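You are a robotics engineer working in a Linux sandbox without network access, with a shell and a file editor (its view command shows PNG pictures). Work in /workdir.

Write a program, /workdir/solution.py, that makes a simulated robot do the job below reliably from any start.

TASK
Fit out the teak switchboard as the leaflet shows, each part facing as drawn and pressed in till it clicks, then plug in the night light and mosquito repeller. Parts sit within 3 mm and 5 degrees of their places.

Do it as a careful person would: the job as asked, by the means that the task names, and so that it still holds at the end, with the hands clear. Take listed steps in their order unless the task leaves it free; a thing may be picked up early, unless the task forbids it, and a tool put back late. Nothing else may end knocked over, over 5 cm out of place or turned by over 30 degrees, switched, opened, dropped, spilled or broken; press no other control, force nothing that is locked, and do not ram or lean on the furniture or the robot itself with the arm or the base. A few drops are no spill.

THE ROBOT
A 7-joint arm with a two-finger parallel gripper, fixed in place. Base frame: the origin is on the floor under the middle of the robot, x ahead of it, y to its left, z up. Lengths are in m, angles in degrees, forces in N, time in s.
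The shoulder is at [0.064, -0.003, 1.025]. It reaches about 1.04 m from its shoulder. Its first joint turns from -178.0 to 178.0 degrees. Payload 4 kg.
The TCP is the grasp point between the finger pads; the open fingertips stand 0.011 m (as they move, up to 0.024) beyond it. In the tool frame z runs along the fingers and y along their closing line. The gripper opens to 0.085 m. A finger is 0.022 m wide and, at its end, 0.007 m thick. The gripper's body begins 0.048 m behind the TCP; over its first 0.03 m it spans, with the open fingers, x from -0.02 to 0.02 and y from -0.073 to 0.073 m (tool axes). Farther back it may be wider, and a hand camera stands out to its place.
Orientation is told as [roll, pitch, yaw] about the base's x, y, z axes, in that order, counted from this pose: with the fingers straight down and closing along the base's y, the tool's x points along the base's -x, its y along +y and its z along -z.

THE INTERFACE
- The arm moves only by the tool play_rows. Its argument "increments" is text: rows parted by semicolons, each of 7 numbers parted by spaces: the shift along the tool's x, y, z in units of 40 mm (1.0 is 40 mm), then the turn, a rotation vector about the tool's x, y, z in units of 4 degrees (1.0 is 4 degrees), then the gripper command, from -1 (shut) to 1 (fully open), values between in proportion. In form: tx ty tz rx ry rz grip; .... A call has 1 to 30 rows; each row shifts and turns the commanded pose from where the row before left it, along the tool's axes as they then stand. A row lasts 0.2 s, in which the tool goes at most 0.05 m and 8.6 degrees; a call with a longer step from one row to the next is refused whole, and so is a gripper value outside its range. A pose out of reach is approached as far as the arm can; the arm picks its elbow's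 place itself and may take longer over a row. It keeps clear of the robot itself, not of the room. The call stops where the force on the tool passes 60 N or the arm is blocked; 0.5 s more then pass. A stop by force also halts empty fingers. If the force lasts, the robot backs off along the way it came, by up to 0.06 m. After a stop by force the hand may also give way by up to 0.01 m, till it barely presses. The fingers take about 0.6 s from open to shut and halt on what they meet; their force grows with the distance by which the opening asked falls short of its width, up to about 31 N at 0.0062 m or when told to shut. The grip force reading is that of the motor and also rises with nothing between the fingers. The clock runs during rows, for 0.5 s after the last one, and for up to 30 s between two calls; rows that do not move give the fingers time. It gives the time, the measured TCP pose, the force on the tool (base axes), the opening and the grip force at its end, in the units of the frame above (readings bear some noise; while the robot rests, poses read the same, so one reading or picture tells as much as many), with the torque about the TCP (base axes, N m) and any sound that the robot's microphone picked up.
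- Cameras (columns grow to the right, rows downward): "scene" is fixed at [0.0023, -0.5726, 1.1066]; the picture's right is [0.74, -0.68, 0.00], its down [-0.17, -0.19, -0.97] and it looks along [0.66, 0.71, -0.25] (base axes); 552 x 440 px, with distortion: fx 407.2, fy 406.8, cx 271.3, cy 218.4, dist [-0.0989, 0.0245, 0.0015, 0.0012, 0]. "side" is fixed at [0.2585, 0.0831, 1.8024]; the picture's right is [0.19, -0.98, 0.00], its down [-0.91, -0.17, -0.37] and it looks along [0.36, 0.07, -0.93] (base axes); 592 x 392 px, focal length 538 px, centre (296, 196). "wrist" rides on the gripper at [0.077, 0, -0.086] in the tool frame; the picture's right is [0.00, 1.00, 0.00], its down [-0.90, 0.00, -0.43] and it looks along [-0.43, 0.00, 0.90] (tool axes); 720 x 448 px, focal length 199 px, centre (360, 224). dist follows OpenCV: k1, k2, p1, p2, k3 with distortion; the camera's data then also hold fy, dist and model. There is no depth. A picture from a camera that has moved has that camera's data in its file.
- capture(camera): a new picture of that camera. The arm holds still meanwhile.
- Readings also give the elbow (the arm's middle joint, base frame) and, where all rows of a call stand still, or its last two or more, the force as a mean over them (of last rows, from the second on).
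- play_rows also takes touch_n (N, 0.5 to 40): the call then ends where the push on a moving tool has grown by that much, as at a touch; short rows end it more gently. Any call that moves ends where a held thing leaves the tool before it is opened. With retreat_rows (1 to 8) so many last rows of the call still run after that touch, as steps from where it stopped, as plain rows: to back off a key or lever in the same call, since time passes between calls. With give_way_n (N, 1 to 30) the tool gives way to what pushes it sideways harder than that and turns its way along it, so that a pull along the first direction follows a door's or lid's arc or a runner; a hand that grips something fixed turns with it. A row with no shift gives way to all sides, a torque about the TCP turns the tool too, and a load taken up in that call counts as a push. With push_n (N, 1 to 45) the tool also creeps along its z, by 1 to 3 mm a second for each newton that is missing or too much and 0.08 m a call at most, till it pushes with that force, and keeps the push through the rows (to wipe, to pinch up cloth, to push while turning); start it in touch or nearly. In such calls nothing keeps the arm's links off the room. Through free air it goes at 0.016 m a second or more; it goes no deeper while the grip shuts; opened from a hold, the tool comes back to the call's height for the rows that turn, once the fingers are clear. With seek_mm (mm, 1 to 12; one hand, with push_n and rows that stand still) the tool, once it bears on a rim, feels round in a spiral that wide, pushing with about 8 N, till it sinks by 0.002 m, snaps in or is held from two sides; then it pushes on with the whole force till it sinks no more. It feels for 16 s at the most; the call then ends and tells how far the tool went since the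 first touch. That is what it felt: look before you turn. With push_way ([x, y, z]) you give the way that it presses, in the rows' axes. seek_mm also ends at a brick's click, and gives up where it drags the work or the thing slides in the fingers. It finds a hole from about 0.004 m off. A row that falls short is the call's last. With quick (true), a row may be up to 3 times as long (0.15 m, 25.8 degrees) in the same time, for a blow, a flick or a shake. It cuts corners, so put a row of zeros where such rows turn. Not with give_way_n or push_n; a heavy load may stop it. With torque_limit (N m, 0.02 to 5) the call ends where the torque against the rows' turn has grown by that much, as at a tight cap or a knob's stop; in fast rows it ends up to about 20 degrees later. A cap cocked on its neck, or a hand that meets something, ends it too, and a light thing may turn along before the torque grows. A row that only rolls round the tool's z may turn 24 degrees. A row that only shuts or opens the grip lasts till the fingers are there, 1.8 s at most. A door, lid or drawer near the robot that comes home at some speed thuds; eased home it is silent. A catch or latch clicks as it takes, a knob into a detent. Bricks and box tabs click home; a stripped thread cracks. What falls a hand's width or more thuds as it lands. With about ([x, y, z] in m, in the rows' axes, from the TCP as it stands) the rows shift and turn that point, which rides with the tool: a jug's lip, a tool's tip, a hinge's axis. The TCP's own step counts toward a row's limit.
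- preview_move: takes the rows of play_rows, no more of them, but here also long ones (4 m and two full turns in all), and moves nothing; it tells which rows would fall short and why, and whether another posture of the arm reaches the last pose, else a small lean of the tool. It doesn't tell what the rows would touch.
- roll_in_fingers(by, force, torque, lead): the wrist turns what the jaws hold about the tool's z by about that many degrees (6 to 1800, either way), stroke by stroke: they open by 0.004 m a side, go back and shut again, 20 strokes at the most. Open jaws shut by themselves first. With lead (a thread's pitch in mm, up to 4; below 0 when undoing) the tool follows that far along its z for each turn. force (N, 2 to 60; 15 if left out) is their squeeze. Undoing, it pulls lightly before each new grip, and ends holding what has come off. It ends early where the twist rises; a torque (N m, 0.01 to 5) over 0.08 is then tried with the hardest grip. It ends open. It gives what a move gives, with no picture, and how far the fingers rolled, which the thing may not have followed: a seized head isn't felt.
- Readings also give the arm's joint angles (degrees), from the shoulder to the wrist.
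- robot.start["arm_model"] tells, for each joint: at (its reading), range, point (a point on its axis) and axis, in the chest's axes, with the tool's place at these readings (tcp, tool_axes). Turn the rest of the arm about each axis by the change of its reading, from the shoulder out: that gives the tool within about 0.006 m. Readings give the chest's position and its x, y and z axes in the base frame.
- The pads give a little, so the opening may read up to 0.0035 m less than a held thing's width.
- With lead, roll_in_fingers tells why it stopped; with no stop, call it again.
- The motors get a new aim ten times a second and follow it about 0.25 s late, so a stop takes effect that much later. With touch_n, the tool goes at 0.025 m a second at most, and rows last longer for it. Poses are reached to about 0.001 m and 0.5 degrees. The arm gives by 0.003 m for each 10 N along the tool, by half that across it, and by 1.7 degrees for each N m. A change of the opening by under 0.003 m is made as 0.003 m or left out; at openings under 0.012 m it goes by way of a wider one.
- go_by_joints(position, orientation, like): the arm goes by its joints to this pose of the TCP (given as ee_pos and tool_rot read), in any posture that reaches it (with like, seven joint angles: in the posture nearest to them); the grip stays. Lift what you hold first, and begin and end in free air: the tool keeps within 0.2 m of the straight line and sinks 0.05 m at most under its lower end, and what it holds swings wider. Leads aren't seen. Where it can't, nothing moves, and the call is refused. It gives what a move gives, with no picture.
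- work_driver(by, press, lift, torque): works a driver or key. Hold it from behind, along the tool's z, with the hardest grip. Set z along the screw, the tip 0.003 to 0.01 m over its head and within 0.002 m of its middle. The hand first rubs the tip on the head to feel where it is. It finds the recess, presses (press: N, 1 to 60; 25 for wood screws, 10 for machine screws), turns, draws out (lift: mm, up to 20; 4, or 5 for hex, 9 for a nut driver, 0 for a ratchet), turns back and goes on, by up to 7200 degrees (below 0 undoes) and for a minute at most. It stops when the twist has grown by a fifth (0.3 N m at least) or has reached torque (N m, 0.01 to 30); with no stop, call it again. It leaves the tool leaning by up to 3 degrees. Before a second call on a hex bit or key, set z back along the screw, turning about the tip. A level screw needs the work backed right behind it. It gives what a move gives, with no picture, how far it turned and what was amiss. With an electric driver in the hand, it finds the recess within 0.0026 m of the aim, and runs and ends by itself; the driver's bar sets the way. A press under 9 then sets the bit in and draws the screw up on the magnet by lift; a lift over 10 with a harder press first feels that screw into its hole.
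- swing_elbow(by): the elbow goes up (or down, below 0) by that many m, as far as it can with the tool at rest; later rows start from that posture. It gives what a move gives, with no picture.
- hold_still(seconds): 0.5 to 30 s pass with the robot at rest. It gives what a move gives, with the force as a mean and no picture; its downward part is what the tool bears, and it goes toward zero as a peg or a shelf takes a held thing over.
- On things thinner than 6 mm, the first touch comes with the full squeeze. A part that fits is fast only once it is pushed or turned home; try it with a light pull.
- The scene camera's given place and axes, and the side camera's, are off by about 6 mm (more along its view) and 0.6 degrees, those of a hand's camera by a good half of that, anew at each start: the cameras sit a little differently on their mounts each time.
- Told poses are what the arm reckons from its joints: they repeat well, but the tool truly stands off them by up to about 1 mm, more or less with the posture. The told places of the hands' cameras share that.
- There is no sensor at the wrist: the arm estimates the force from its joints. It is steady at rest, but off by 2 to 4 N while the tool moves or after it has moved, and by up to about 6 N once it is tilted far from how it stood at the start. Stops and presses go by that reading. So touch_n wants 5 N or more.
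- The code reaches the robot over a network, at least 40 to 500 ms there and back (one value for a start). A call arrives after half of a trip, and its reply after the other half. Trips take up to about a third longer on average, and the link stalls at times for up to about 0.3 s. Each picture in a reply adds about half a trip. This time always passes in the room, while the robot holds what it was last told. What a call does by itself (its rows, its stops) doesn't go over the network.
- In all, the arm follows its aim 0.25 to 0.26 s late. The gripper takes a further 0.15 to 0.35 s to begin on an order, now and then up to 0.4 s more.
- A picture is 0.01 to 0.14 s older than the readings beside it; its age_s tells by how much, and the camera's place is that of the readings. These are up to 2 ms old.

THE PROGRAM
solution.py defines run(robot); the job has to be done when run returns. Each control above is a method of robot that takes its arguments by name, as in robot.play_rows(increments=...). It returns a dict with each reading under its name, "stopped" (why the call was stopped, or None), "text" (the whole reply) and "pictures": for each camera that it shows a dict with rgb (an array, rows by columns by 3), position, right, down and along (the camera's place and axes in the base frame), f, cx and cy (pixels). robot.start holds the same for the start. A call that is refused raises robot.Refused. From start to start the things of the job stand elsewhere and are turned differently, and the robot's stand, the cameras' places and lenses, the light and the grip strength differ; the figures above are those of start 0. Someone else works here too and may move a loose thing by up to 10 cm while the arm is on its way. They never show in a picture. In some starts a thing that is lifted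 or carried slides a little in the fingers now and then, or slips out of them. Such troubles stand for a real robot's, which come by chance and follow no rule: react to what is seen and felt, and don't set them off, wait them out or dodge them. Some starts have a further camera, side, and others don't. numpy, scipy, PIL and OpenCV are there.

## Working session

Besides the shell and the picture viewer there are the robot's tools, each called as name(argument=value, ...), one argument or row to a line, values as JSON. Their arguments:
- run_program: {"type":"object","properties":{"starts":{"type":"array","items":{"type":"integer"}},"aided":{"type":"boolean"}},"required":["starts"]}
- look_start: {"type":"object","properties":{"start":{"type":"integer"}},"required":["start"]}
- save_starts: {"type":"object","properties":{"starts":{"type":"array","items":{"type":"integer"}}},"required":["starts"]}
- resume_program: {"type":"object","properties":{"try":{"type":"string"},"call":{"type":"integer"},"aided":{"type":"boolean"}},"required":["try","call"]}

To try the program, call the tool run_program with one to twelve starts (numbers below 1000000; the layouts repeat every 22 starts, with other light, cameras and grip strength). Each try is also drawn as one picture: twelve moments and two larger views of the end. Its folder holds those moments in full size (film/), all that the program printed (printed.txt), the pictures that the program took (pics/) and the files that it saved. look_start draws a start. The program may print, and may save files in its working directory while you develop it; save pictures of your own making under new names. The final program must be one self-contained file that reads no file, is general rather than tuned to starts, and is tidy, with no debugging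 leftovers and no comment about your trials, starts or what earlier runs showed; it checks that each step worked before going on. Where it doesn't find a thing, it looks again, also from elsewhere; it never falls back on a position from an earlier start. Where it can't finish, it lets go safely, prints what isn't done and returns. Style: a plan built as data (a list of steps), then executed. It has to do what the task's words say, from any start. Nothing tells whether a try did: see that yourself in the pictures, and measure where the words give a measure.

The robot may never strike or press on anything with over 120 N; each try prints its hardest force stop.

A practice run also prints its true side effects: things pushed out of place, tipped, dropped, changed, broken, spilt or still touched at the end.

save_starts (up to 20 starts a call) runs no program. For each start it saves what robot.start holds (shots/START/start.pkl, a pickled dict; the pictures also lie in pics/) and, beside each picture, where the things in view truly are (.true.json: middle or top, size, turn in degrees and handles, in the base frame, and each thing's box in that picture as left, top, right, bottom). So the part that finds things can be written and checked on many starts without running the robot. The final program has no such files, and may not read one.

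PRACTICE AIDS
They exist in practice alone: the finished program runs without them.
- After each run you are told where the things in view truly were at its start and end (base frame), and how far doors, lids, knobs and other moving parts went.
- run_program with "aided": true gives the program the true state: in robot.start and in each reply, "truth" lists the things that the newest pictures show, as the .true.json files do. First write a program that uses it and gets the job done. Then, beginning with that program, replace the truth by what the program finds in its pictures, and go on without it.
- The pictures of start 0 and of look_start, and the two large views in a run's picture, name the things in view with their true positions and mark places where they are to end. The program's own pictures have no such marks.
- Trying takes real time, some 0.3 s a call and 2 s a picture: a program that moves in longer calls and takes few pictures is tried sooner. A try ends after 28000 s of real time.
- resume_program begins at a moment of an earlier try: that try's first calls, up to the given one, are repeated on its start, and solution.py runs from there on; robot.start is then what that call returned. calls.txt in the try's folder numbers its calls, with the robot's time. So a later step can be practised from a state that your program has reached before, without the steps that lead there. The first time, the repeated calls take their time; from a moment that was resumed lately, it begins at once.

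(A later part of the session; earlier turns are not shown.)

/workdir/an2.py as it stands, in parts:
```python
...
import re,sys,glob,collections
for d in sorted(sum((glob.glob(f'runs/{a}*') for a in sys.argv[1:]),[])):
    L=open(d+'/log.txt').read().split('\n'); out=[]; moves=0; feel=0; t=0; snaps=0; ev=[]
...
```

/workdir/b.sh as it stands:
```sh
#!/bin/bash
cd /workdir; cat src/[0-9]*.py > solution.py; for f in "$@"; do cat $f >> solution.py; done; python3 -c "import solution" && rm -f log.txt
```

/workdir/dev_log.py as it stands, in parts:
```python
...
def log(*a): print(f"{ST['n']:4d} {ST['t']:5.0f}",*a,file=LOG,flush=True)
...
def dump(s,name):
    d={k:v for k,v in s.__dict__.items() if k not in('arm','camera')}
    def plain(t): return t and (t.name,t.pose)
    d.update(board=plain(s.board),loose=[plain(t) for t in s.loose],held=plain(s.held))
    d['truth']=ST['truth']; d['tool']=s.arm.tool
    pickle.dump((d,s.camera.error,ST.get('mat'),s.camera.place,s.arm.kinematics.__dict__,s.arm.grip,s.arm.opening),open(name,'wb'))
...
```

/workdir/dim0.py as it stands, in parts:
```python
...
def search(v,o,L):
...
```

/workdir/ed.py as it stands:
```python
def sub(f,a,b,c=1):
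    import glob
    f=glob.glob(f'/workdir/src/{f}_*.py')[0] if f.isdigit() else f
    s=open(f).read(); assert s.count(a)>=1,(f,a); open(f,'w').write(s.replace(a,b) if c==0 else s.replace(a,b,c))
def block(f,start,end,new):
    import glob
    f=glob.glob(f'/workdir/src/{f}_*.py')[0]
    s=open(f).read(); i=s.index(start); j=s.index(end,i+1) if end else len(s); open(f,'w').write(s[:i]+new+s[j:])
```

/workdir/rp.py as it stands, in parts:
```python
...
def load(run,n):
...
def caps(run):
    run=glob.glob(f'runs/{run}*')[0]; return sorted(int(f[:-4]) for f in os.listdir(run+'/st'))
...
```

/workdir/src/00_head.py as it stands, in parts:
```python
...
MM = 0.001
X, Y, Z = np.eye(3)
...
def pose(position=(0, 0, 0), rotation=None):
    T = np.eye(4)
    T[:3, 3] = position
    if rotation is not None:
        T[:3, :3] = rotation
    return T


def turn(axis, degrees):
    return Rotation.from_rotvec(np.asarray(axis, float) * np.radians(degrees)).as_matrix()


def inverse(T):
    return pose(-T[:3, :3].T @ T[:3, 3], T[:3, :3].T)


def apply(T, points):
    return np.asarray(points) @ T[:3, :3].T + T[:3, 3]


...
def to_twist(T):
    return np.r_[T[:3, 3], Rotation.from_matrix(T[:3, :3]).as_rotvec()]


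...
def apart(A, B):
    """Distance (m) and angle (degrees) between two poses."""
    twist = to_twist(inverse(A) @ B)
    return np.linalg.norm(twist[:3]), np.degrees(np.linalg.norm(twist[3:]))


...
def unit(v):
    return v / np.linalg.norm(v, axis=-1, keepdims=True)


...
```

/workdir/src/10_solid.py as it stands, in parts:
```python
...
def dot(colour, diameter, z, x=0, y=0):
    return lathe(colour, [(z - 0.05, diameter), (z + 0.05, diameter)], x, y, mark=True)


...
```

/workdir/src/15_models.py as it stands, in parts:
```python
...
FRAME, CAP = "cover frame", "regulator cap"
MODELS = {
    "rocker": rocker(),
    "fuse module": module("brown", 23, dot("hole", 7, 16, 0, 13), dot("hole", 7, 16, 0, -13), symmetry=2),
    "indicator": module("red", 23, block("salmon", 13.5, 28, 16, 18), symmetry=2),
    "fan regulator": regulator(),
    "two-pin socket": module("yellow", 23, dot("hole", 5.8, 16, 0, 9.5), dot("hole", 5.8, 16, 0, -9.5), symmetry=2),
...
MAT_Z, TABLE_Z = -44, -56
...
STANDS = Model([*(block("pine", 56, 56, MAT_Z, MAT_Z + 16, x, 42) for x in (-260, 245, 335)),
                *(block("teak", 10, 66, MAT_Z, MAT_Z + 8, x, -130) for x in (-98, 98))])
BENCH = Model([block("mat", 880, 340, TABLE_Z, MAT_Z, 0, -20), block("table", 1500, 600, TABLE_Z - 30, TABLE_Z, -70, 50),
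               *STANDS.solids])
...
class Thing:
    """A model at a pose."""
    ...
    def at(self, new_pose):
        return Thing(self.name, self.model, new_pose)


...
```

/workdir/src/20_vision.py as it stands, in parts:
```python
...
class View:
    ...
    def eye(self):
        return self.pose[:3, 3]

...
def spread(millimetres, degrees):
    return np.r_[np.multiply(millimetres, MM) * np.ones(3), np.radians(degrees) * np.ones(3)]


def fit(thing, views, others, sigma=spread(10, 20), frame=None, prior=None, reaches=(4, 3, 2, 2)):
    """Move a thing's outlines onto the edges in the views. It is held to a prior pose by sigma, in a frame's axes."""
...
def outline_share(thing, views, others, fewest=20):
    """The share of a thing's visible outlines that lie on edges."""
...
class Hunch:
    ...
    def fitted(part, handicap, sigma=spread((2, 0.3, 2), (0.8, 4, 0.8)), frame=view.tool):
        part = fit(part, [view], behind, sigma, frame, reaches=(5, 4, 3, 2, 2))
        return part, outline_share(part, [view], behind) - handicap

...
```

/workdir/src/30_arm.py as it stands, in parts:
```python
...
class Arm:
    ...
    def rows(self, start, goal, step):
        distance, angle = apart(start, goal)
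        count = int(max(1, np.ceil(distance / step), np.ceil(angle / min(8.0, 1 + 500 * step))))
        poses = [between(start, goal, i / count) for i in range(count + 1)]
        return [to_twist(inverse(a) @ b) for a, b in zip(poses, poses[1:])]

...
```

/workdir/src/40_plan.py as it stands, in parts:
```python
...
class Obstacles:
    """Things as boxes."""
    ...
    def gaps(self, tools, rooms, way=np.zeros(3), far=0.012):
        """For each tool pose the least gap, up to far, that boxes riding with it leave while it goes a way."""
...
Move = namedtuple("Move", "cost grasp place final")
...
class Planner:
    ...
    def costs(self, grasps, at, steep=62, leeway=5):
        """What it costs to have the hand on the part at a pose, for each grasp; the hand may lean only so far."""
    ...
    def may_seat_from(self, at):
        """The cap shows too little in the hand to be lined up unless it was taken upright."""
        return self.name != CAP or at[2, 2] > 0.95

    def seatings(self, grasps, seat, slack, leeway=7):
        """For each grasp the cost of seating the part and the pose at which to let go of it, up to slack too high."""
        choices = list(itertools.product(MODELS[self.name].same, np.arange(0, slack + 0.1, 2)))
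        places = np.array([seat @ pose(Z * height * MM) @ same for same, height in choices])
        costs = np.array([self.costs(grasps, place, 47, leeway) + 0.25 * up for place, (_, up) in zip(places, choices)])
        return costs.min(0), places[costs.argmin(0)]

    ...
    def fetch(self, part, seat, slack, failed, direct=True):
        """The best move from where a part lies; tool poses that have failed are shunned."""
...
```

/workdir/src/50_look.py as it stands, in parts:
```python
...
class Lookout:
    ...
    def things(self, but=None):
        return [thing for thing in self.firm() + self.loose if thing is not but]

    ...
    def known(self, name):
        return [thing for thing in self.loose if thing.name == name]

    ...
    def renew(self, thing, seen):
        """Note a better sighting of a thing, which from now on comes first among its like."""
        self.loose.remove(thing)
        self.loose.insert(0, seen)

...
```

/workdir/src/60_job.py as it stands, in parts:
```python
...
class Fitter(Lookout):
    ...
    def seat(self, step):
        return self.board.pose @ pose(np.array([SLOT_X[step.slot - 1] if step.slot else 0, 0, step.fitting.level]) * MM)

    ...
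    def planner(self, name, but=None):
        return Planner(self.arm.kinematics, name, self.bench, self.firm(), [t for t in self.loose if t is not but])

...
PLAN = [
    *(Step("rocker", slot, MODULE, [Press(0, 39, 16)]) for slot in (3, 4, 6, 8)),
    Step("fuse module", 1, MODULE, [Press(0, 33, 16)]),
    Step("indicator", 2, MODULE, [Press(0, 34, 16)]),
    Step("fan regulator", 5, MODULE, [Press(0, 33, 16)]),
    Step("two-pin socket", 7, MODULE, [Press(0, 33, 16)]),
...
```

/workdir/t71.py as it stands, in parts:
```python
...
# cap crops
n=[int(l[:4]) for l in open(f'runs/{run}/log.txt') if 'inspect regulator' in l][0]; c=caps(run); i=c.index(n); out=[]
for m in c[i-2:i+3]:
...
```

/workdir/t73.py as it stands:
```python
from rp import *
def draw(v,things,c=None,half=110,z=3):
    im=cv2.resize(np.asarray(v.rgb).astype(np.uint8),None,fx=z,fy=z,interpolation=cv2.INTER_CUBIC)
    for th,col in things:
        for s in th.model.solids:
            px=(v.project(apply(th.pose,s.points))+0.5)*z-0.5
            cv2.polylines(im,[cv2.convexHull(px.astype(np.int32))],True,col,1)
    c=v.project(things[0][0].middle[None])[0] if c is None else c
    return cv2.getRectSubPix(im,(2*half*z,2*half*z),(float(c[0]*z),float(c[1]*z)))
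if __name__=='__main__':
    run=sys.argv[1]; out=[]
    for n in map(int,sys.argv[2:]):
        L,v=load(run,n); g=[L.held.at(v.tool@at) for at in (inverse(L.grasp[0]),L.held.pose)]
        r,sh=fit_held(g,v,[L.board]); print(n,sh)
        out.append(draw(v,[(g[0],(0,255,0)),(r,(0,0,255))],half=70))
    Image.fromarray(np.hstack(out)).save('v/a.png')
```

```bash
cd /workdir && export OMP_NUM_THREADS=1 OPENBLAS_NUM_THREADS=1; cat > t74.py <<'EOF'
from t73 import *
run=sys.argv[1]; out=[]
for n in map(int,sys.argv[2:]):
    L,v=load(run,n); taken=L.held.at(v.tool@inverse(L.grasp[0])); view=copy(v); view.hand=[]; tip=v.tool@pose(Z*0.012); R=[]
    t=time.time()
    for x,z,a in itertools.product(range(-15,16,5),range(-10,16,5),(0,-12,12,-26,26)):
        slid=tip@pose(np.array([x,0,z])*MM,turn(Y,a))@inverse(tip)@taken.pose
        p=fit(taken.at(slid),[view],[L.board],spread((2,0.3,2),(0.8,4,0.8)),view.tool,reaches=(5,4,3,2,2))
        R.append((outline_share(p,[view],[L.board]),x,z,a,p))
    R.sort(key=lambda r:-r[0]); print(n,time.time()-t, 'gravity in tool',(-Z@v.tool[:3,:3]).round(2))
    for r in R[:8]: print('  ',round(r[0],2),r[1:4],(to_twist(inverse(tip)@r[4].pose@inverse(taken.pose)@tip)*[1e3,1e3,1e3,57.3,57.3,57.3]).round(1))
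    out.append(draw(v,[(taken,(0,255,0)),(R[0][4],(0,0,255))],half=70))
Image.fromarray(np.hstack(out)).save('v/a.png')
EOF
python3 t74.py 029_start213 788 796 811
python3 - <<'EOF'
import re,glob,numpy as np
for f in sorted(glob.glob('/workdir/runs/02[1-7]*/log.txt')):
    last=None
    for l in open(f):
        w=l[11:].strip()
        if w.startswith('inspect'): name=w[8:w.index('[')-1]; last=None
        if w.startswith('plan'): pl=re.sub(r'.*\] (\d+) > (\d+) (\w)\w+.*',r'\1>\2\3',w)
        if w.startswith('held'):
            a=[np.array(x.split(),float) for x in re.findall(r'\[([-\d. e]+)\]',w)]
            if len(a)>2 and np.linalg.norm(a[2])>7.5 and last is None: print(f[14:26],l[:4],name,pl,'true',a[2],'est',a[0],a[1][1],w.split('sh ')[1][:4]); last=1
EOF
```

```text
788 18.588971853256226 gravity in tool [ 0.5  -0.    0.86]
   0.92 (-10, 0, 12) [-18.7   0.1  12.2   0.4  22.4   0.3]
   0.91 (-15, 5, 12) [-18.9   0.1  12.3   0.4  21.6   0.4]
   0.9 (-15, 5, 0) [-19.6   0.   11.4   0.2  14.5   0.6]
   0.9 (-10, 0, 0) [-19.4   0.   11.1   0.2  14.6   0.6]
   0.9 (-15, 10, 26) [-18.7   0.2  12.5   0.2  23.7  -0.1]
   0.86 (-10, 5, 26) [-18.5   0.2  12.4   0.1  24.2  -0.2]
   0.75 (-15, 5, -12) [-20.2  -0.    9.2   0.8   2.9   0.1]
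   0.71 (-10, 10, 26) [-13.6   0.1  14.8  -0.2  31.7  -0.3]
796 13.688504457473755 gravity in tool [ 0.63 -0.01  0.77]
   0.87 (-10, 0, 12) [-18.9   0.2  12.5   0.1  22.8  -0. ]
   0.87 (-15, 5, 12) [-19.1   0.1  12.6   0.2  22.5   0. ]
   0.85 (-10, 5, 26) [-18.2   0.1  12.5  -0.   25.   -0.1]
   0.79 (-15, 10, 26) [-18.6   0.2  13.2   0.1  26.8  -0.2]
   0.73 (-15, 10, 12) [-16.2  -0.   10.5   0.1   7.4   0.5]
   0.7 (-10, 10, 26) [-14.7   0.1  15.6  -0.2  32.   -0.5]
   0.69 (-15, 5, 0) [-19.6   0.    8.1  -0.2   3.3   0.5]
   0.66 (-10, 5, 0) [-13.6  -0.4   7.9  -0.8   7.4   0.2]
811 9.552910327911377 gravity in tool [ 0.61 -0.01  0.79]
   0.85 (-10, 0, 12) [-19.2  -0.   10.6   0.5  14.7   0.7]
   0.85 (-15, 5, 12) [-19.4   0.   10.8   0.5  14.7   0.7]
   0.83 (-15, 5, 0) [-19.8   0.   11.1   0.5  14.5   0.6]
   0.83 (-15, 10, 26) [-18.5  -0.   12.9   0.4  25.    0.7]
   0.8 (-15, 5, 26) [-18.7   0.   13.3   0.4  26.5   0.6]
   0.73 (-15, 10, 12) [-17.7   0.   11.3   0.5   8.8   0.7]
   0.72 (-15, 10, 0) [-17.4   0.   11.4   0.4   6.7   0.5]
   0.7 (-15, 15, 12) [-16.7  -0.   13.3   0.2  16.    0.8]
021_start51/  360 rocker 49>40f true [-15.   -0.9 -17. ] est [-1.4  0.3 -1. ] 0.8 0.54
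025_start132   95 rocker 49>40f true [-10.3   0.8  11.1] est [-7.2 -0.   7.7] -11.1 0.68
025_start132  267 rocker 59>30f true [4.6 0.4 6.7] est [ 4.2 -0.1  7.3] 4.6 0.91
027_start172  213 rocker 2>4s true [ 0.1  0.  15.2] est [-0.  -0.2 16. ] 12.4 0.93
```

View /workdir/v/a.png

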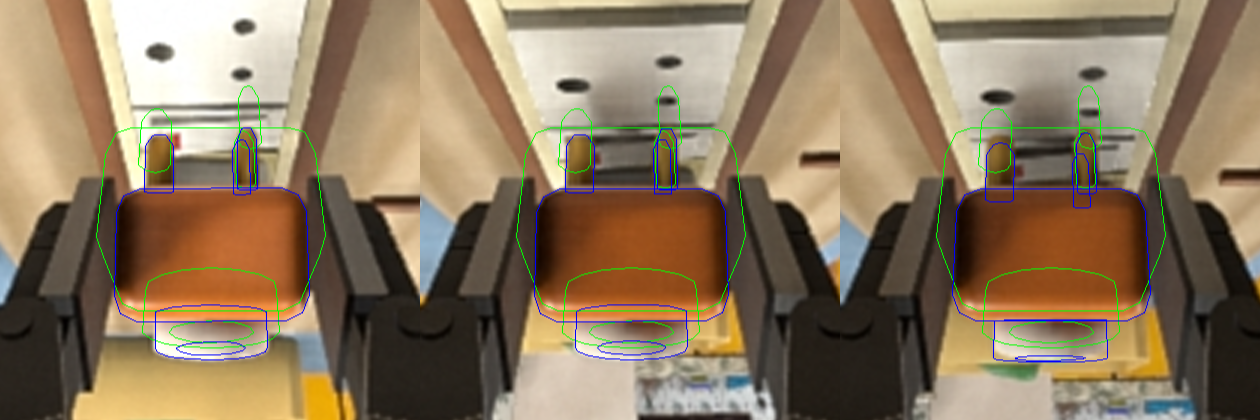

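```bash
cd /workdir && export OMP_NUM_THREADS=1 OPENBLAS_NUM_THREADS=1; cp -r src bak/src_1100; cat > /tmp/e.py <<'EOF'
from ed import *
block('20','    if max(share for _, share in found) < 0.75:',None,'''    for handicap, slides in ((0.05, itertools.product((0, -5, 5), (0, 5, -5), (0, -12, 12, -26, 26))),
                             (0.1, itertools.product(range(-18, 19, 6), range(-12, 19, 6), (0, -16, 16)))):
        if max(merit for _, merit in found) < 0.75:
            for x, z, angle in slides:
                slid = tip @ pose(np.array([x, 0, z]) * MM, turn(Y, angle)) @ inverse(tip) @ taken.pose
                found.append(fitted(taken.at(slid), handicap + abs(angle) / 300))
    return max(found, key=lambda pair: pair[1])
''')
block('40','@cache\ndef rests_of','def way_out','''# A way to lay a part down: its pose when it is let go, the pose that it then takes, and a cost for the doubt in that.
Rest = namedtuple("Rest", "place result cost")


def resting(model, rotation):
    """The pose of a model that is so turned and lies on the plane z = 0, about the origin."""
    return pose(-rotation @ model.middle * [1, 1, 0] - Z * (model.points @ rotation[2]).min(), rotation)


@cache
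def rests_of(name):
    """A part can lie on its sides or stand, but not on two pins: such a plug can be left to topple from an edge."""
    model = MODELS[name]
    centre = np.average([s.middle for s in model.solids], axis=0, weights=[s.half.prod() for s in model.solids])
    broad, pins = bool(model.high[0] > 18 * MM), sum(solid.colour == "brass" for solid in model.solids)
    lying = [max((turn(axis, tilt) for tilt in range(72, 109)), key=lambda R: ((model.points - centre) @ R[2]).min())
             for axis in [Y, -Y] + [X, -X] * broad]
    ways = [(R, R, 0) for R in lying + [np.eye(3)] * (pins != 2)]
    ways += [(R @ turn(Z, by), R, 3) for R in lying for by in (-57, 57)] * (pins == 2)
    return [Rest(resting(model, place), resting(model, result), cost) for place, result, cost in ways]


''')
block('40','    def stages','    def choose','''    def stages(self, now):
        """The rests of the part at a few free spots of the mat; at need it may also be moved there just as it lies."""
        model, rests = MODELS[self.name], rests_of(self.name)
        if all(rest.result[2, :3] @ now[2, :3] < 0.9 for rest in rests):
            rests = [*rests, Rest(resting(model, now[:3, :3]), resting(model, now[:3, :3]), 12)]
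        x, y = np.meshgrid(np.arange(-400, 401, 20), np.arange(-140, 101, 20))
        points = apply(self.bench, np.c_[x.ravel(), y.ravel(), np.full(x.size, MAT_Z)] * MM)
        standing = Obstacles([Thing("stands", STANDS, self.bench), *(t for t in self.things if t.name != "bench")])
        free = standing.gaps(np.array([pose(point) for point in points]), np.array([[0.03 * Z, 0.03 * Z]]), far=0.07)
        merit = np.where(free > model.radius + 4 * MM, free, -np.inf)
        reach = np.linalg.norm((points - self.kinematics.shoulder)[:, :2], axis=1)
        merit -= 0.02 * np.linalg.norm(points - now[:3, 3], axis=1) + 0.15 * abs(reach - 0.55)
        found = []
        while len(found) < 3 and merit.max() > -np.inf:
            found.append(points[merit.argmax()])
            merit[np.linalg.norm(points - found[-1], axis=1) < 0.08] = -np.inf
        frames = [pose(point, turn(Z, heading)) for point in found for heading in range(0, 360, 30)]
        stages = [Rest(at @ rest.place, at @ rest.result, rest.cost) for at in frames for rest in rests]
        return [s for s in stages if min(np.dot(apart(now @ same, s.result), [500, 1]) for same in model.same) > 25]

''')
block('40','            stages = [(place, rest)','        return min(moves','''            stages = self.stages(now)
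            laying, retaking = np.zeros((2, len(stages), len(self.grasps.rows)))
            for k, (place, result, cost) in enumerate(stages):
                retaking[k] = self.costs(self.grasps, result, leeway=1)
                laying[k] = cost + (retaking[k] if np.allclose(place, result) else self.costs(self.grasps, place, leeway=1))
            to_go = (retaking + self.seatings(self.grasps, seat, slack, leeway=4)[0]).min(1, initial=1e3)
            to_go = np.where([self.may_seat_from(stage.result) for stage in stages], to_go, 1e3)
            for _ in range(2):
                onward = (laying + to_go[:, None]).min(0, initial=1e3) + self.HANDLING
                to_go = np.minimum(to_go, (retaking + onward).min(1, initial=1e3))
            for (place, _, cost), later in zip(stages, to_go):
                total = taking + self.costs(grasps, place, leeway=1 if len(taking) > 1 else 15) + cost
                moves.append(Move(total.min() + self.HANDLING + later, grasps.rows[total.argmin()], place, False))
''')
EOF
python3 /tmp/e.py; ./b.sh; cat > t75.py <<'EOF'
from rp import *
import time
def tilt(T): return round(np.degrees(np.arccos(np.clip(-T[2,2],-1,1))))
def chain(L,name,part,show=True):
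    st=[s for s in PLAN if s.part==name][0]; out=''
    for it in range(6):
        t=time.time()
        m=L.planner(name,part).fetch(part,L.seat(st),st.fitting.slack,[],True)
        if not m.grasp: return out+' NOMOVE'
        out+=f' |{m.cost:.0f} w{m.grasp[1]*1e3:.0f} {tilt(part.pose@m.grasp[0])}>{tilt(m.place@m.grasp[0])} p{180-tilt(m.place)}'
        if m.final: return out+' OK'
        res=m.place
        for r in rests_of(name):
            if r.cost and abs(r.place[2,:3]@m.place[2,:3]-1)<1e-6: res=m.place@inverse(r.place)@r.result
        L.renew(part,part.at(res)); part=L.loose[0]
    return out+' LOOP'
if __name__=='__main__':
    L,v=load('029_start214',min(c for c in caps('029_start214') if c>=329)); print(chain(L,'fuse module',L.known('fuse module')[0]))
EOF
time python3 t75.py; python3 t73.py 029_start213 788 811
```

```text
 |47 w38 1>1 p179 |27 w38 39>54 p86 |9 w45 46>40 p0 OK
788 0.758125
811 0.7077777777777778
real	0m25.248s
user	0m25.081s
sys	0m0.160s
```

```bash
cd /workdir && export OMP_NUM_THREADS=1 OPENBLAS_NUM_THREADS=1; cat > t76.py <<'EOF'
"planner benchmark on parts tumbled near their places"
from t75 import *
from multiprocessing import Pool
def stable(model,rng):
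    c=np.average([s.middle for s in model.solids],axis=0,weights=[s.half.prod() for s in model.solids])
    u=unit(rng.normal(size=3)); P=model.points-c
    for s in np.r_[np.full(60,0.05),np.full(60,0.01)]:
        c=unit(u+s*rng.normal(size=(30,3))); c=np.vstack([u,c]); u=c[(P@c.T).min(0).argmax()]
    return turn(Z,rng.uniform(0,360))@Rotation.align_vectors([Z],[u])[0].as_matrix(),u
RUNS=[os.path.basename(r) for a in ('028','029') for r in sorted(glob.glob(f'runs/{a}*'))]
def one(seed):
    rng=np.random.default_rng(seed); run=RUNS[seed%len(RUNS)]
    lines=[l for l in open(f'runs/{run}/log.txt')]; firsts=[]; new=True
    for l in lines:
        if 'FITTED' in l: new=True
        if 'inspect' in l and new: firsts.append((int(l[:4]),l[19:l.index('[')-1])); new=False
    n,name=firsts[rng.integers(len(firsts))]
    if name==FRAME: return None
    L,_=load(run,n); part=L.known(name)[0]; others=Obstacles([t for t in L.things(part) if t.name!='bench']+[Thing('s',STANDS,L.bench)])
    for k in range(200):
        R,u=stable(part.model,rng); p=part.middle+rng.normal(size=3)*(0.012+k*2e-4); q=apply(inverse(L.bench),p)/MM
        z=MAT_Z if abs(q[0])<440 and -190<q[1]<150 else TABLE_Z
        at=pose([*p[:2],L.bench[2,3]+z*MM])@resting(part.model,R)
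        room=np.array([[s.middle,s.half] for s in part.model.solids if not s.mark])
        off=Obstacles([Thing('b',BENCH,L.bench)]).gaps(at[None],room)[0]
        if others.gaps(at[None],room)[0]>0 and off>-4*MM: break
    L.renew(part,part.at(at)); part=L.loose[0]; st=[s for s in PLAN if s.part==name][0]
    t=time.time(); m=L.planner(name,part).fetch(part,L.seat(st),st.fitting.slack,[],True)
    r=f'{seed} {run} {n} {name} up{u.round(1)} at {q.round()} cost {m.cost:.0f} t{time.time()-t:.0f}'
    print(r,flush=True); return (seed,run,n,name,at,m.cost)
if __name__=='__main__':
    with Pool(2) as p: R=p.map(one,range(int(sys.argv[1]),int(sys.argv[2])),chunksize=1)
    pickle.dump([r for r in R if r],open('v/t76.pkl','wb'))
EOF
timeout 570 python3 t76.py 0 140 > v/o.txt; wc -l v/o.txt; awk '{c=$(NF-1)} c=="inf"||c>60' v/o.txt
```

```text
101 v/o.txt
```

```bash
cd /workdir && export OMP_NUM_THREADS=1 OPENBLAS_NUM_THREADS=1; ./b.sh dev_log.py
```

```text
(no output)
```

run_program(
  starts=[213,214,216,217,218,219,220,221],
  aided=false,
)

```text
start 213: the program ran to its end; ended at 1749 s after 709 calls; force stops 0; side effects: none; picture: runs/030_start213/film.png
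truly, at the start (base frame, m): rocker module middle [0.46, 0.455, 0.758], turned 115.0 degrees; rocker module middle [0.567, 0.52, 0.767], turned 0.0 degrees; rocker module middle [0.665, 0.003, 0.758], turned -72.0 degrees; rocker module middle [0.529, -0.19, 0.758], turned -82.0 degrees; fuse module middle [0.58, 0.46, 0.758], turned 120.0 degrees; indicator module middle [0.506, 0.392, 0.758], turned -156.0 degrees; fan regulator module middle [0.509, 0.549, 0.77], turned -125.0 degrees; two-pin module middle [0.408, 0.002, 0.752], turned 180.0 degrees; three-pin module middle [0.508, -0.067, 0.765], turned -84.0 degrees; cover frame middle [0.487, 0.19, 0.761], turned -90.0 degrees; porcelain fuse carrier middle [0.745, 0.35, 0.758], turned -58.0 degrees; regulator cap middle [0.553, -0.243, 0.756], turned 108.0 degrees; night light middle [0.659, -0.055, 0.782], turned -90.0 degrees; mosquito repeller middle [0.708, -0.136, 0.767], turned -24.0 degrees; teak switch case middle [0.617, 0.19, 0.769], turned -90.0 degrees; switchboard work board middle [0.597, 0.19, 0.749], turned -90.0 degrees
truly, at the end (base frame, m): rocker module middle [0.617, 0.24, 0.791], turned -91.0 degrees; rocker module middle [0.617, 0.164, 0.791], turned -90.0 degrees; rocker module middle [0.617, 0.112, 0.791], turned -90.0 degrees; rocker module middle [0.617, 0.266, 0.792], turned -90.0 degrees; fuse module middle [0.617, 0.318, 0.789], turned -89.0 degrees; indicator module middle [0.617, 0.292, 0.79], turned -89.0 degrees; fan regulator module middle [0.617, 0.202, 0.794], turned -90.0 degrees; two-pin module middle [0.617, 0.138, 0.789], turned -90.0 degrees; three-pin module middle [0.617, 0.074, 0.789], turned -90.0 degrees; cover frame middle [0.617, 0.19, 0.797], turned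 90.0 degrees; porcelain fuse carrier middle [0.618, 0.318, 0.812], turned -89.0 degrees; regulator cap middle [0.617, 0.202, 0.816], turned 36.0 degrees; night light middle [0.618, 0.138, 0.826], turned 90.0 degrees; mosquito repeller middle [0.617, 0.074, 0.818], turned -90.0 degrees; teak switch case middle [0.617, 0.19, 0.769], turned -90.0 degrees; switchboard work board middle [0.597, 0.19, 0.749], turned -90.0 degrees

start 214: the program ran to its end; ended at 1672 s after 696 calls; force stops 0; side effects: none; picture: runs/030_start214/film.png
truly, at the start (base frame, m): rocker module middle [0.5, 0.467, 0.758], turned -84.0 degrees; rocker module middle [0.484, 0.531, 0.758], turned 180.0 degrees; rocker module middle [0.455, -0.019, 0.758], turned 118.0 degrees; rocker module middle [0.484, -0.109, 0.758], turned -24.0 degrees; fuse module middle [0.663, 0.264, 0.758], turned 60.0 degrees; indicator module middle [0.427, 0.405, 0.766], turned -90.0 degrees; fan regulator module middle [0.427, 0.54, 0.77], turned -90.0 degrees; two-pin module middle [0.355, -0.051, 0.746], turned 176.0 degrees; three-pin module middle [0.36, 0.033, 0.76], turned -34.0 degrees; cover frame middle [0.437, 0.19, 0.761], turned -90.0 degrees; porcelain fuse carrier middle [0.566, 0.583, 0.758], turned 31.0 degrees; regulator cap middle [0.436, -0.127, 0.756], turned 159.0 degrees; night light middle [0.609, -0.055, 0.782], turned -90.0 degrees; mosquito repeller middle [0.583, -0.183, 0.773], turned 160.0 degrees; teak switch case middle [0.567, 0.19, 0.769], turned -90.0 degrees; switchboard work board middle [0.547, 0.19, 0.749], turned -90.0 degrees
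truly, at the end (base frame, m): rocker module middle [0.567, 0.266, 0.791], turned -91.0 degrees; rocker module middle [0.567, 0.24, 0.791], turned -90.0 degrees; rocker module middle [0.567, 0.112, 0.791], turned -91.0 degrees; rocker module middle [0.567, 0.164, 0.791], turned -90.0 degrees; fuse module middle [0.567, 0.318, 0.789], turned -90.0 degrees; indicator module middle [0.567, 0.292, 0.79], turned -90.0 degrees; fan regulator module middle [0.567, 0.202, 0.795], turned -90.0 degrees; two-pin module middle [0.567, 0.138, 0.789], turned -91.0 degrees; three-pin module middle [0.567, 0.074, 0.789], turned -90.0 degrees; cover frame middle [0.567, 0.19, 0.797], turned 90.0 degrees; porcelain fuse carrier middle [0.568, 0.318, 0.812], turned -90.0 degrees; regulator cap middle [0.567, 0.202, 0.816], turned -81.0 degrees; night light middle [0.568, 0.138, 0.826], turned 89.0 degrees; mosquito repeller middle [0.568, 0.074, 0.818], turned -91.0 degrees; teak switch case middle [0.567, 0.19, 0.769], turned -90.0 degrees; switchboard work board middle [0.547, 0.19, 0.749], turned -90.0 degrees

start 216: the program ran to its end; ended at 2430 s after 877 calls; force stops 0; side effects: none; picture: runs/030_start216/film.png
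truly, at the start (base frame, m): rocker module middle [0.511, 0.31, 0.758], turned -176.0 degrees; rocker module middle [0.549, 0.325, 0.758], turned -3.0 degrees; rocker module middle [0.568, -0.214, 0.758], turned -174.0 degrees; rocker module middle [0.691, 0.017, 0.758], turned 180.0 degrees; fuse module middle [0.601, 0.287, 0.758], turned 114.0 degrees; indicator module middle [0.52, 0.238, 0.758], turned 35.0 degrees; fan regulator module middle [0.477, 0.39, 0.77], turned -90.0 degrees; two-pin module middle [0.409, -0.091, 0.753], turned -164.0 degrees; three-pin module middle [0.435, -0.163, 0.765], turned -79.0 degrees; cover frame middle [0.487, 0.04, 0.761], turned -90.0 degrees; porcelain fuse carrier middle [0.746, 0.325, 0.758], turned 141.0 degrees; regulator cap middle [0.585, -0.362, 0.756], turned -56.0 degrees; night light middle [0.659, -0.205, 0.782], turned -90.0 degrees; mosquito repeller middle [0.698, -0.352, 0.767], turned -172.0 degrees; teak switch case middle [0.617, 0.04, 0.769], turned -90.0 degrees; switchboard work board middle [0.597, 0.04, 0.749], turned -90.0 degrees
truly, at the end (base frame, m): rocker module middle [0.618, 0.014, 0.791], turned -90.0 degrees; rocker module middle [0.618, -0.038, 0.791], turned -90.0 degrees; rocker module middle [0.618, 0.116, 0.791], turned -90.0 degrees; rocker module middle [0.618, 0.09, 0.791], turned -90.0 degrees; fuse module middle [0.618, 0.168, 0.789], turned 90.0 degrees; indicator module middle [0.618, 0.142, 0.79], turned 90.0 degrees; fan regulator module middle [0.618, 0.052, 0.795], turned -90.0 degrees; two-pin module middle [0.618, -0.012, 0.789], turned 90.0 degrees; three-pin module middle [0.618, -0.076, 0.789], turned -90.0 degrees; cover frame middle [0.618, 0.04, 0.797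], turned 90.0 degrees; porcelain fuse carrier middle [0.618, 0.168, 0.812], turned 90.0 degrees; regulator cap middle [0.618, 0.052, 0.816], turned -109.0 degrees; night light middle [0.618, -0.012, 0.826], turned 90.0 degrees; mosquito repeller middle [0.618, -0.076, 0.818], turned -90.0 degrees; teak switch case middle [0.618, 0.04, 0.769], turned -90.0 degrees; switchboard work board middle [0.597, 0.04, 0.749], turned -90.0 degrees
rocker: the fan regulator is not where it was
rocker: the fingers met something on their way to the rocker
rocker: the fingers met something on their way to the rocker

start 217: the program ran to its end; ended at 1973 s after 756 calls; force stops 0; side effects: none; picture: runs/030_start217/film.png
truly, at the start (base frame, m): rocker module middle [0.613, 0.364, 0.758], turned 180.0 degrees; rocker module middle [0.566, 0.462, 0.758], turned -124.0 degrees; rocker module middle [0.527, -0.135, 0.767], turned -90.0 degrees; rocker module middle [0.657, -0.275, 0.758], turned -14.0 degrees; fuse module middle [0.647, 0.452, 0.758], turned -65.0 degrees; indicator module middle [0.569, 0.363, 0.758], turned 10.0 degrees; fan regulator module middle [0.529, 0.529, 0.77], turned 55.0 degrees; two-pin module middle [0.619, -0.102, 0.758], turned 66.0 degrees; three-pin module middle [0.437, -0.136, 0.757], turned 101.0 degrees; cover frame middle [0.537, 0.14, 0.761], turned -90.0 degrees; porcelain fuse carrier middle [0.781, 0.424, 0.758], turned 77.0 degrees; regulator cap middle [0.599, -0.179, 0.756], turned 26.0 degrees; night light middle [0.709, -0.105, 0.782], turned -90.0 degrees; mosquito repeller middle [0.766, -0.194, 0.767], turned -99.0 degrees
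truly, at the end (base frame, m): rocker module middle [0.667, 0.114, 0.791], turned -90.0 degrees; rocker module middle [0.667, 0.19, 0.791], turned -90.0 degrees; rocker module middle [0.667, 0.062, 0.791], turned -91.0 degrees; rocker module middle [0.667, 0.216, 0.791], turned -89.0 degrees; fuse module middle [0.667, 0.268, 0.789], turned -90.0 degrees; indicator module middle [0.667, 0.242, 0.79], turned -90.0 degrees; fan regulator module middle [0.667, 0.152, 0.795], turned -90.0 degrees; two-pin module middle [0.667, 0.088, 0.789], turned 90.0 degrees; three-pin module middle [0.667, 0.024, 0.789], turned -90.0 degrees; cover frame middle [0.667, 0.14, 0.797], turned 90.0 degrees; porcelain fuse carrier middle [0.668, 0.268, 0.812], turned -90.0 degrees; regulator cap middle [0.667, 0.152, 0.816], turned -49.0 degrees; night light middle [0.668, 0.088, 0.826], turned -90.0 degrees; mosquito repeller middle [0.667, 0.024, 0.818], turned -90.0 degrees; teak switch case middle [0.667, 0.14, 0.769], turned -90.0 degrees; switchboard work board middle [0.647, 0.14, 0.749], turned -90.0 degrees
fuse carrier: the arm was stopped: stopped in row 1: the held thing left the tool; the commanded pose is now the measured one
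fuse carrier: the fuse carrier slipped out of the fingers

start 218: the program ran to its end; ended at 1985 s after 790 calls; force stops 0; side effects: none; picture: runs/030_start218/film.png
truly, at the start (base frame, m): rocker module middle [0.775, 0.214, 0.758], turned 88.0 degrees; rocker module middle [0.56, 0.404, 0.758], turned 134.0 degrees; rocker module middle [0.456, -0.086, 0.752], turned 180.0 degrees; rocker module middle [0.504, -0.178, 0.758], turned -87.0 degrees; fuse module middle [0.628, 0.356, 0.758], turned -75.0 degrees; indicator module middle [0.593, 0.178, 0.758], turned -172.0 degrees; fan regulator module middle [0.549, 0.488, 0.77], turned -123.0 degrees; two-pin module middle [0.55, -0.054, 0.758], turned -175.0 degrees; three-pin module middle [0.645, -0.074, 0.765], turned -63.0 degrees; cover frame middle [0.537, 0.14, 0.761], turned -90.0 degrees; porcelain fuse carrier middle [0.749, 0.451, 0.758], turned -67.0 degrees; regulator cap middle [0.492, -0.239, 0.756], turned -111.0 degrees; night light middle [0.709, -0.105, 0.782], turned -90.0 degrees; mosquito repeller middle [0.786, 0.048, 0.767], turned 71.0 degrees; teak switch case middle [0.667, 0.14, 0.769], turned -90.0 degrees; switchboard work board middle [0.647, 0.14, 0.749], turned -90.0 degrees
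truly, at the end (base frame, m): rocker module middle [0.668, 0.216, 0.791], turned -90.0 degrees; rocker module middle [0.668, 0.114, 0.791], turned -90.0 degrees; rocker module middle [0.668, 0.19, 0.791], turned -90.0 degrees; rocker module middle [0.668, 0.062, 0.791], turned -90.0 degrees; fuse module middle [0.668, 0.268, 0.789], turned -90.0 degrees; indicator module middle [0.668, 0.242, 0.79], turned -90.0 degrees; fan regulator module middle [0.668, 0.152, 0.794], turned -90.0 degrees; two-pin module middle [0.668, 0.088, 0.789], turned -90.0 degrees; three-pin module middle [0.668, 0.024, 0.789], turned -90.0 degrees; cover frame middle [0.668, 0.14, 0.797], turned 90.0 degrees; porcelain fuse carrier middle [0.668, 0.268, 0.812], turned -90.0 degrees; regulator cap middle [0.668, 0.152, 0.816], turned -154.0 degrees; night light middle [0.668, 0.088, 0.826], turned 90.0 degrees; mosquito repeller middle [0.668, 0.024, 0.818], turned -90.0 degrees; teak switch case middle [0.668, 0.14, 0.769], turned -90.0 degrees; switchboard work board middle [0.647, 0.14, 0.749], turned -90.0 degrees
rocker: the rocker is not where it was

start 219: the program ran to its end; ended at 1815 s after 680 calls; force stops 0; side effects: none; picture: runs/030_start219/film.png
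truly, at the start (base frame, m): rocker module middle [0.518, 0.323, 0.758], turned 96.0 degrees; rocker module middle [0.594, 0.275, 0.758], turned -109.0 degrees; rocker module middle [0.431, -0.127, 0.758], turned 2.0 degrees; rocker module middle [0.714, 0.001, 0.758], turned -150.0 degrees; fuse module middle [0.74, 0.095, 0.758], turned -44.0 degrees; indicator module middle [0.501, 0.235, 0.758], turned 23.0 degrees; fan regulator module middle [0.509, 0.393, 0.77], turned -6.0 degrees; two-pin module middle [0.498, -0.175, 0.758], turned -97.0 degrees; three-pin module middle [0.579, -0.225, 0.765], turned -151.0 degrees; cover frame middle [0.487, 0.04, 0.761], turned -90.0 degrees; porcelain fuse carrier middle [0.746, 0.226, 0.758], turned -50.0 degrees; regulator cap middle [0.431, -0.355, 0.756], turned -124.0 degrees; night light middle [0.659, -0.205, 0.782], turned -90.0 degrees; mosquito repeller middle [0.753, -0.316, 0.767], turned -165.0 degrees; teak switch case middle [0.617, 0.04, 0.769], turned -90.0 degrees
truly, at the end (base frame, m): rocker module middle [0.617, 0.09, 0.791], turned -90.0 degrees; rocker module middle [0.617, 0.014, 0.791], turned -90.0 degrees; rocker module middle [0.617, 0.116, 0.791], turned -90.0 degrees; rocker module middle [0.617, -0.038, 0.791], turned -90.0 degrees; fuse module middle [0.617, 0.168, 0.789], turned 90.0 degrees; indicator module middle [0.617, 0.142, 0.79], turned 90.0 degrees; fan regulator module middle [0.617, 0.052, 0.795], turned -90.0 degrees; two-pin module middle [0.617, -0.012, 0.789], turned -90.0 degrees; three-pin module middle [0.618, -0.076, 0.789], turned -90.0 degrees; cover frame middle [0.617, 0.04, 0.797], turned 90.0 degrees; porcelain fuse carrier middle [0.618, 0.168, 0.812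], turned 90.0 degrees; regulator cap middle [0.617, 0.052, 0.816], turned -162.0 degrees; night light middle [0.618, -0.012, 0.826], turned 90.0 degrees; mosquito repeller middle [0.618, -0.076, 0.818], turned -90.0 degrees; teak switch case middle [0.617, 0.04, 0.769], turned -90.0 degrees; switchboard work board middle [0.597, 0.04, 0.749], turned -90.0 degrees

start 220: the program ran to its end; ended at 3689 s after 1794 calls; force stops 0; side effects: none; picture: runs/030_start220/film.png
truly, at the start (base frame, m): rocker module middle [0.577, 0.415, 0.767], turned -90.0 degrees; rocker module middle [0.629, 0.472, 0.758], turned 129.0 degrees; rocker module middle [0.529, -0.127, 0.758], turned -148.0 degrees; rocker module middle [0.692, -0.165, 0.758], turned 134.0 degrees; fuse module middle [0.698, 0.397, 0.758], turned -46.0 degrees; indicator module middle [0.668, 0.344, 0.758], turned 64.0 degrees; fan regulator module middle [0.568, 0.505, 0.77], turned -96.0 degrees; two-pin module middle [0.633, -0.077, 0.758], turned 7.0 degrees; three-pin module middle [0.482, -0.02, 0.757], turned 102.0 degrees; cover frame middle [0.587, 0.14, 0.761], turned -90.0 degrees; porcelain fuse carrier middle [0.739, 0.52, 0.758], turned 1.0 degrees; regulator cap middle [0.597, -0.285, 0.756], turned -176.0 degrees; night light middle [0.759, -0.105, 0.782], turned -90.0 degrees; mosquito repeller middle [0.826, -0.269, 0.767], turned 14.0 degrees; teak switch case middle [0.717, 0.14, 0.769], turned -90.0 degrees; switchboard work board middle [0.697, 0.14, 0.749], turned -90.0 degrees
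truly, at the end (base frame, m): rocker module middle [0.718, 0.088, 0.791], turned -90.0 degrees; rocker module middle [0.718, 0.19, 0.791], turned -90.0 degrees; rocker module middle [0.718, 0.164, 0.791], turned -90.0 degrees; rocker module middle [0.718, 0.036, 0.791], turned -90.0 degrees; fuse module middle [0.718, 0.242, 0.789], turned -90.0 degrees; indicator module middle [0.718, 0.217, 0.79], turned -90.0 degrees; fan regulator module middle [0.578, -0.191, 0.77], turned 8.0 degrees; two-pin module middle [0.637, -0.076, 0.758], turned 7.0 degrees; three-pin module middle [0.482, -0.02, 0.757], turned 102.0 degrees; cover frame middle [0.587, 0.14, 0.761], turned -90.0 degrees; porcelain fuse carrier middle [0.74, 0.52, 0.758], turned 1.0 degrees; regulator cap middle [0.598, -0.285, 0.756], turned -176.0 degrees; night light middle [0.759, -0.105, 0.782], turned -90.0 degrees; mosquito repeller middle [0.826, -0.269, 0.767], turned 12.0 degrees; teak switch case middle [0.718, 0.14, 0.769], turned -90.0 degrees; switchboard work board middle [0.697, 0.14, 0.749], turned -90.0 degrees
rocker: the rocker is not home
rocker: the switchboard is not where it was
rocker: the rocker is not home
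fan regulator: the fan regulator does not go in
fan regulator: the fan regulator does not go in
fan regulator: the fan regulator does not go in
fan regulator: the fan regulator does not go in
fan regulator: the fan regulator does not go in
fan regulator: the fan regulator does not go in
fan regulator: the fan regulator does not go in
fan regulator: the fan regulator does not go in
fan regulator: the fan regulator does not go in
fan regulator: the fan regulator does not go in
fan regulator: the fan regulator does not go in
fan regulator: the fan regulator does not go in
fan regulator: the fan regulator slipped out of the fingers
fan regulator: the fan regulator does not go in
Stopped: the fan regulator could not be fitted. Not done: fan regulator, two-pin socket, three-pin socket, cover frame, regulator cap, fuse carrier, night light, mosquito repeller.

start 221: the program ran to its end; ended at 1867 s after 757 calls; force stops 0; side effects: none; picture: runs/030_start221/film.png
truly, at the start (base frame, m): rocker module middle [0.513, 0.546, 0.758], turned -69.0 degrees; rocker module middle [0.61, 0.465, 0.758], turned 123.0 degrees; rocker module middle [0.655, -0.082, 0.758], turned 7.0 degrees; rocker module middle [0.516, -0.261, 0.754], turned -86.0 degrees; fuse module middle [0.598, 0.401, 0.758], turned 59.0 degrees; indicator module middle [0.768, 0.277, 0.758], turned 73.0 degrees; fan regulator module middle [0.636, 0.562, 0.77], turned -87.0 degrees; two-pin module middle [0.661, -0.024, 0.758], turned -8.0 degrees; three-pin module middle [0.596, -0.042, 0.765], turned -94.0 degrees; cover frame middle [0.537, 0.19, 0.761], turned -90.0 degrees; porcelain fuse carrier middle [0.704, 0.402, 0.758], turned 90.0 degrees; regulator cap middle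 [0.553, -0.143, 0.756], turned -156.0 degrees; night light middle [0.445, 0.034, 0.749], turned 156.0 degrees; mosquito repeller middle [0.658, -0.185, 0.767], turned -73.0 degrees; teak switch case middle [0.667, 0.19, 0.769], turned -90.0 degrees; switchboard work board middle [0.647, 0.19, 0.749], turned -90.0 degrees
truly, at the end (base frame, m): rocker module middle [0.667, 0.24, 0.791], turned -90.0 degrees; rocker module middle [0.667, 0.266, 0.791], turned -90.0 degrees; rocker module middle [0.667, 0.112, 0.791], turned -90.0 degrees; rocker module middle [0.667, 0.164, 0.791], turned -90.0 degrees; fuse module middle [0.667, 0.318, 0.789], turned -90.0 degrees; indicator module middle [0.667, 0.292, 0.79], turned -90.0 degrees; fan regulator module middle [0.668, 0.202, 0.795], turned -90.0 degrees; two-pin module middle [0.667, 0.138, 0.789], turned -89.0 degrees; three-pin module middle [0.667, 0.074, 0.789], turned -90.0 degrees; cover frame middle [0.667, 0.19, 0.797], turned 90.0 degrees; porcelain fuse carrier middle [0.668, 0.318, 0.812], turned -90.0 degrees; regulator cap middle [0.668, 0.202, 0.816], turned 130.0 degrees; night light middle [0.668, 0.138, 0.826], turned -89.0 degrees; mosquito repeller middle [0.667, 0.074, 0.818], turned -90.0 degrees; teak switch case middle [0.667, 0.19, 0.769], turned -90.0 degrees; switchboard work board middle [0.647, 0.19, 0.749], turned -90.0 degrees
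rocker: the rocker is not where it was
```

```bash
cd /workdir && export OMP_NUM_THREADS=1 OPENBLAS_NUM_THREADS=1; head -60 runs/030_start220/log.txt | cut -c1-170 | sed 's/true d \[\]//'; sed -n 440,455p src/20_vision.py; grep -h learn runs/02[2-9]*/log.txt runs/030*/log.txt | awk '{print $NF}' | sort -n | tr '\n' ' '
```

```text
  14    40 learn [-3.7 -1.1 -0.8  0.4 -0.2 -0.1] 0.82
  20    59 touch -0.4
  49   102 learn [-3.9 -2.2 -0.5  0.1  0.  -0.3] 0.76
  49   102 bearings [-3.9 -2.2 -0.5  0.1  0.  -0.3] [717.  115.3 790.5]  bench [ 0.3  0.2 -0.1  0.   0.   0. ] 14
  60   160     lead 26.1 share 0.86
  60   160 inspect rocker [-358.  -88.  -33.] moved [0.6 0.6]  True
  60   160 plan 34.7 w 39 c 4.2 y [0. 0. 1.] 15 > 16 stage [ 300. -120.  -33.] ptilt 86
  69   199 picked 39.6 refit [0.  0.  0.  0.  0.2 0. ] short [0.4 0.  0.3]
  73   206     held d [-0.1  0.4 -0. ] [-1.  0. -1.]  sh 0.97 
  76   212 let go [ 300.4 -118.4  -32.6   86.7  -50.2   93.1] False
  84   227     lead 42.1 share 0.83
  84   227 inspect rocker [ 301. -120.  -33.] moved [1.2 3.7]  True
  84   227 plan 10.5 w 45 c 1.3 y [ 0. -1.  0.] 50 > 40 final [ 0. -0.  4.] ptilt 0
  92   244 picked 45.2 refit [-0.  -0.   0.1 -0.1 -0.1 -0.2] short [-0.1  0.   0.3]
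  96   253     held d [-0.2 -0.  -0.1] [-0.2 -0.3  0.1]  sh 1.07 
  96   253     board True [-0.2  0.   0.1]
 100   261     held d [-0.2 -0.  -0.1] [-0.4 -0.4  0.3]  sh 1.05 
 100   261     board True [-0.3 -0.1  0.1]
 102   264     held d [-0.2 -0.  -0.1] [-0.3 -0.3  0.2]  sh 1.03 
 102   264     board True [-0.2 -0.   0.1]
 102   264       off [0. 0. 4.] 0.0
 103   268       off [-1.  -0.1  6.2] 0.2
 105   271 let go [-77.   -0.1   6.2   0.2  -0.1  -0.1] False
 110   281   heard snap
 111   282 touch -0.0
 112   282     board True [-0.6 -0.2  0.1]
 112   282 FITTED rocker  real 551 cpu 113 pics 33
 123   305     lead 37.5 share 0.79
 123   305 inspect rocker [ 241. -188.  -33.] moved [0.5 0.9]  True
 123   305 plan 10.5 w 45 c 0.8 y [ 0. -1.  0.] 50 > 40 final [-0.  0. 10.] ptilt 0
 131   322 picked 45.2 refit [ 0.  -0.   0.  -0.  -0.1 -0.2] short [0.1 0.  0.5]
 135   330     held d [-0.1 -0.1 -0. ] [ 0.  -0.6  0.5]  sh 0.98 
 135   330     board True [-0.1 -0.1  0. ]
 139   339     held d [-0.1 -0.1 -0. ] [-0.6 -0.5  0.3]  sh 0.93 
 139   339     board True [ 0.  -0.1  0.1]
 143   347     held d [-0.1 -0.2 -0. ] [-0.5 -0.4  0.3]  sh 0.93 
 143   347     board True [-0.1 -0.1  0.1]
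 143   347       off [ 0.  0. 11.] 0.0
 144   350       off [ 0.2 -0.1  7.4] 0.3
 146   353 let go [-49.8  -0.1   7.4  -0.2  -0.3   0. ] False
 155   371 touch 1.5
 161   385 touch 1.2
 162   385     board True [-0.3  0.   0.1]
 162   385 FITTED rocker  real 634 cpu 118 pics 41
 174   408     lead 75.0 share 0.82
 174   408 inspect rocker [-301. -140.  -23.] moved [0.2 1.3]  True
 174   408 plan 0.5 w 45 c 0.3 y [ 0. -1.  0.] 1 > 0 final [0. 0. 0.] ptilt 0
 182   433 picked 44.8 refit [-0.   0.   0.   0.   0.3  0. ] short [-0.1  0.  -0.1]
 186   439     held d [ 0.  -0.2  0.1] [ 0.  -0.2 -0.3]  sh 0.97 
 186   439     board True [-0.7 -0.4  0.2]
 188   442     held d [-0.1 -0.2  0. ] [ 0.  -0.6 -0.3]  sh 0.96 
 188   442     board True [-0.5 -0.3  0.2]
 188   442       off [0. 0. 0.] 0.0
 189   446       off [0.2 0.7 0.7] 0.0
 192   452 let go [26.   0.6 -1.5 -0.3 -0.  -0. ] False
 199   467 touch 0.8
 205   481 touch 2.3
 205   481 TROUBLE the rocker is not home
 216   505     lead 77.5 share 0.9
 216   505 inspect rocker [25. -0.  1.] moved [1.7 1.2]  True
        total = total + cv2.remap(cv2.blur(view.rgb, (2, 2)), pixels, None, cv2.INTER_LINEAR) * weight[..., None]
        weights = weights + weight[..., None]
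    return (total + 1e-5 * MAT_COLOUR) / (weights + 1e-5)


def sweep(model, views, heights, cell, headings=(0, 180)):
    """For each height of its top, the level pose at which a long thing seen from above is most like the pictures."""
    half = np.ceil((model.high[:2] + 0.02) / cell).astype(int)
    x, y = np.meshgrid(*[np.arange(-3 * n - 1, 3 * n + 2) * cell / 3 for n in half])
    index = cast(model.solids, 10 * Z, np.c_[x.ravel(), y.ravel(), np.full(x.size, -10.0)])[0].reshape(x.shape)
    shades = np.array([np.median(SHADES[solid.colour], axis=0) for solid in model.solids] + [MAT_COLOUR])
    plan = cv2.resize(tints(shades)[index], tuple(2 * half + 1), interpolation=cv2.INTER_AREA)
    n, centre, found = int(0.55 / cell), np.mean([view.eye[:2] for view in views], axis=0), []
    x, y = np.meshgrid(*[np.arange(-n, n + 1) * cell] * 2)
    grain = np.random.default_rng(0).normal(0, 0.05, (*x.shape, 3)).astype(np.float32)
    for height in heights:
0.76 0.82 0.86 0.88 0.88 0.88 0.88 0.89 0.89 0.9 0.9 0.9 0.91 0.91 0.91 0.91 0.91 0.91 0.91 0.91 0.92 0.92 0.92 0.92 0.92 0.92 0.92 0.92 0.92 0.92 0.92 0.92 0.92 0.93 0.93 0.93 0.93 0.93 0.94 0.94 0.94 0.94 0.94 0.94 0.94 0.94 0.94 0.94 0.94 0.94 0.94 0.94 0.94 0.94 0.95 0.95 0.95 0.96 0.96 0.96 0.96 0.96 0.96 0.97 0.97 0.97 0.98 0.98 0.98 0.98 0.98 0.98 0.98 0.98 0.98 0.98 0.98 0.98 0.98 0.98 0.98 0.98 0.98 0.98 0.98 0.98 0.98 0.98 0.99 0.99 0.99 0.99 0.99 0.99 0.99 0.99 0.99 0.99 
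```

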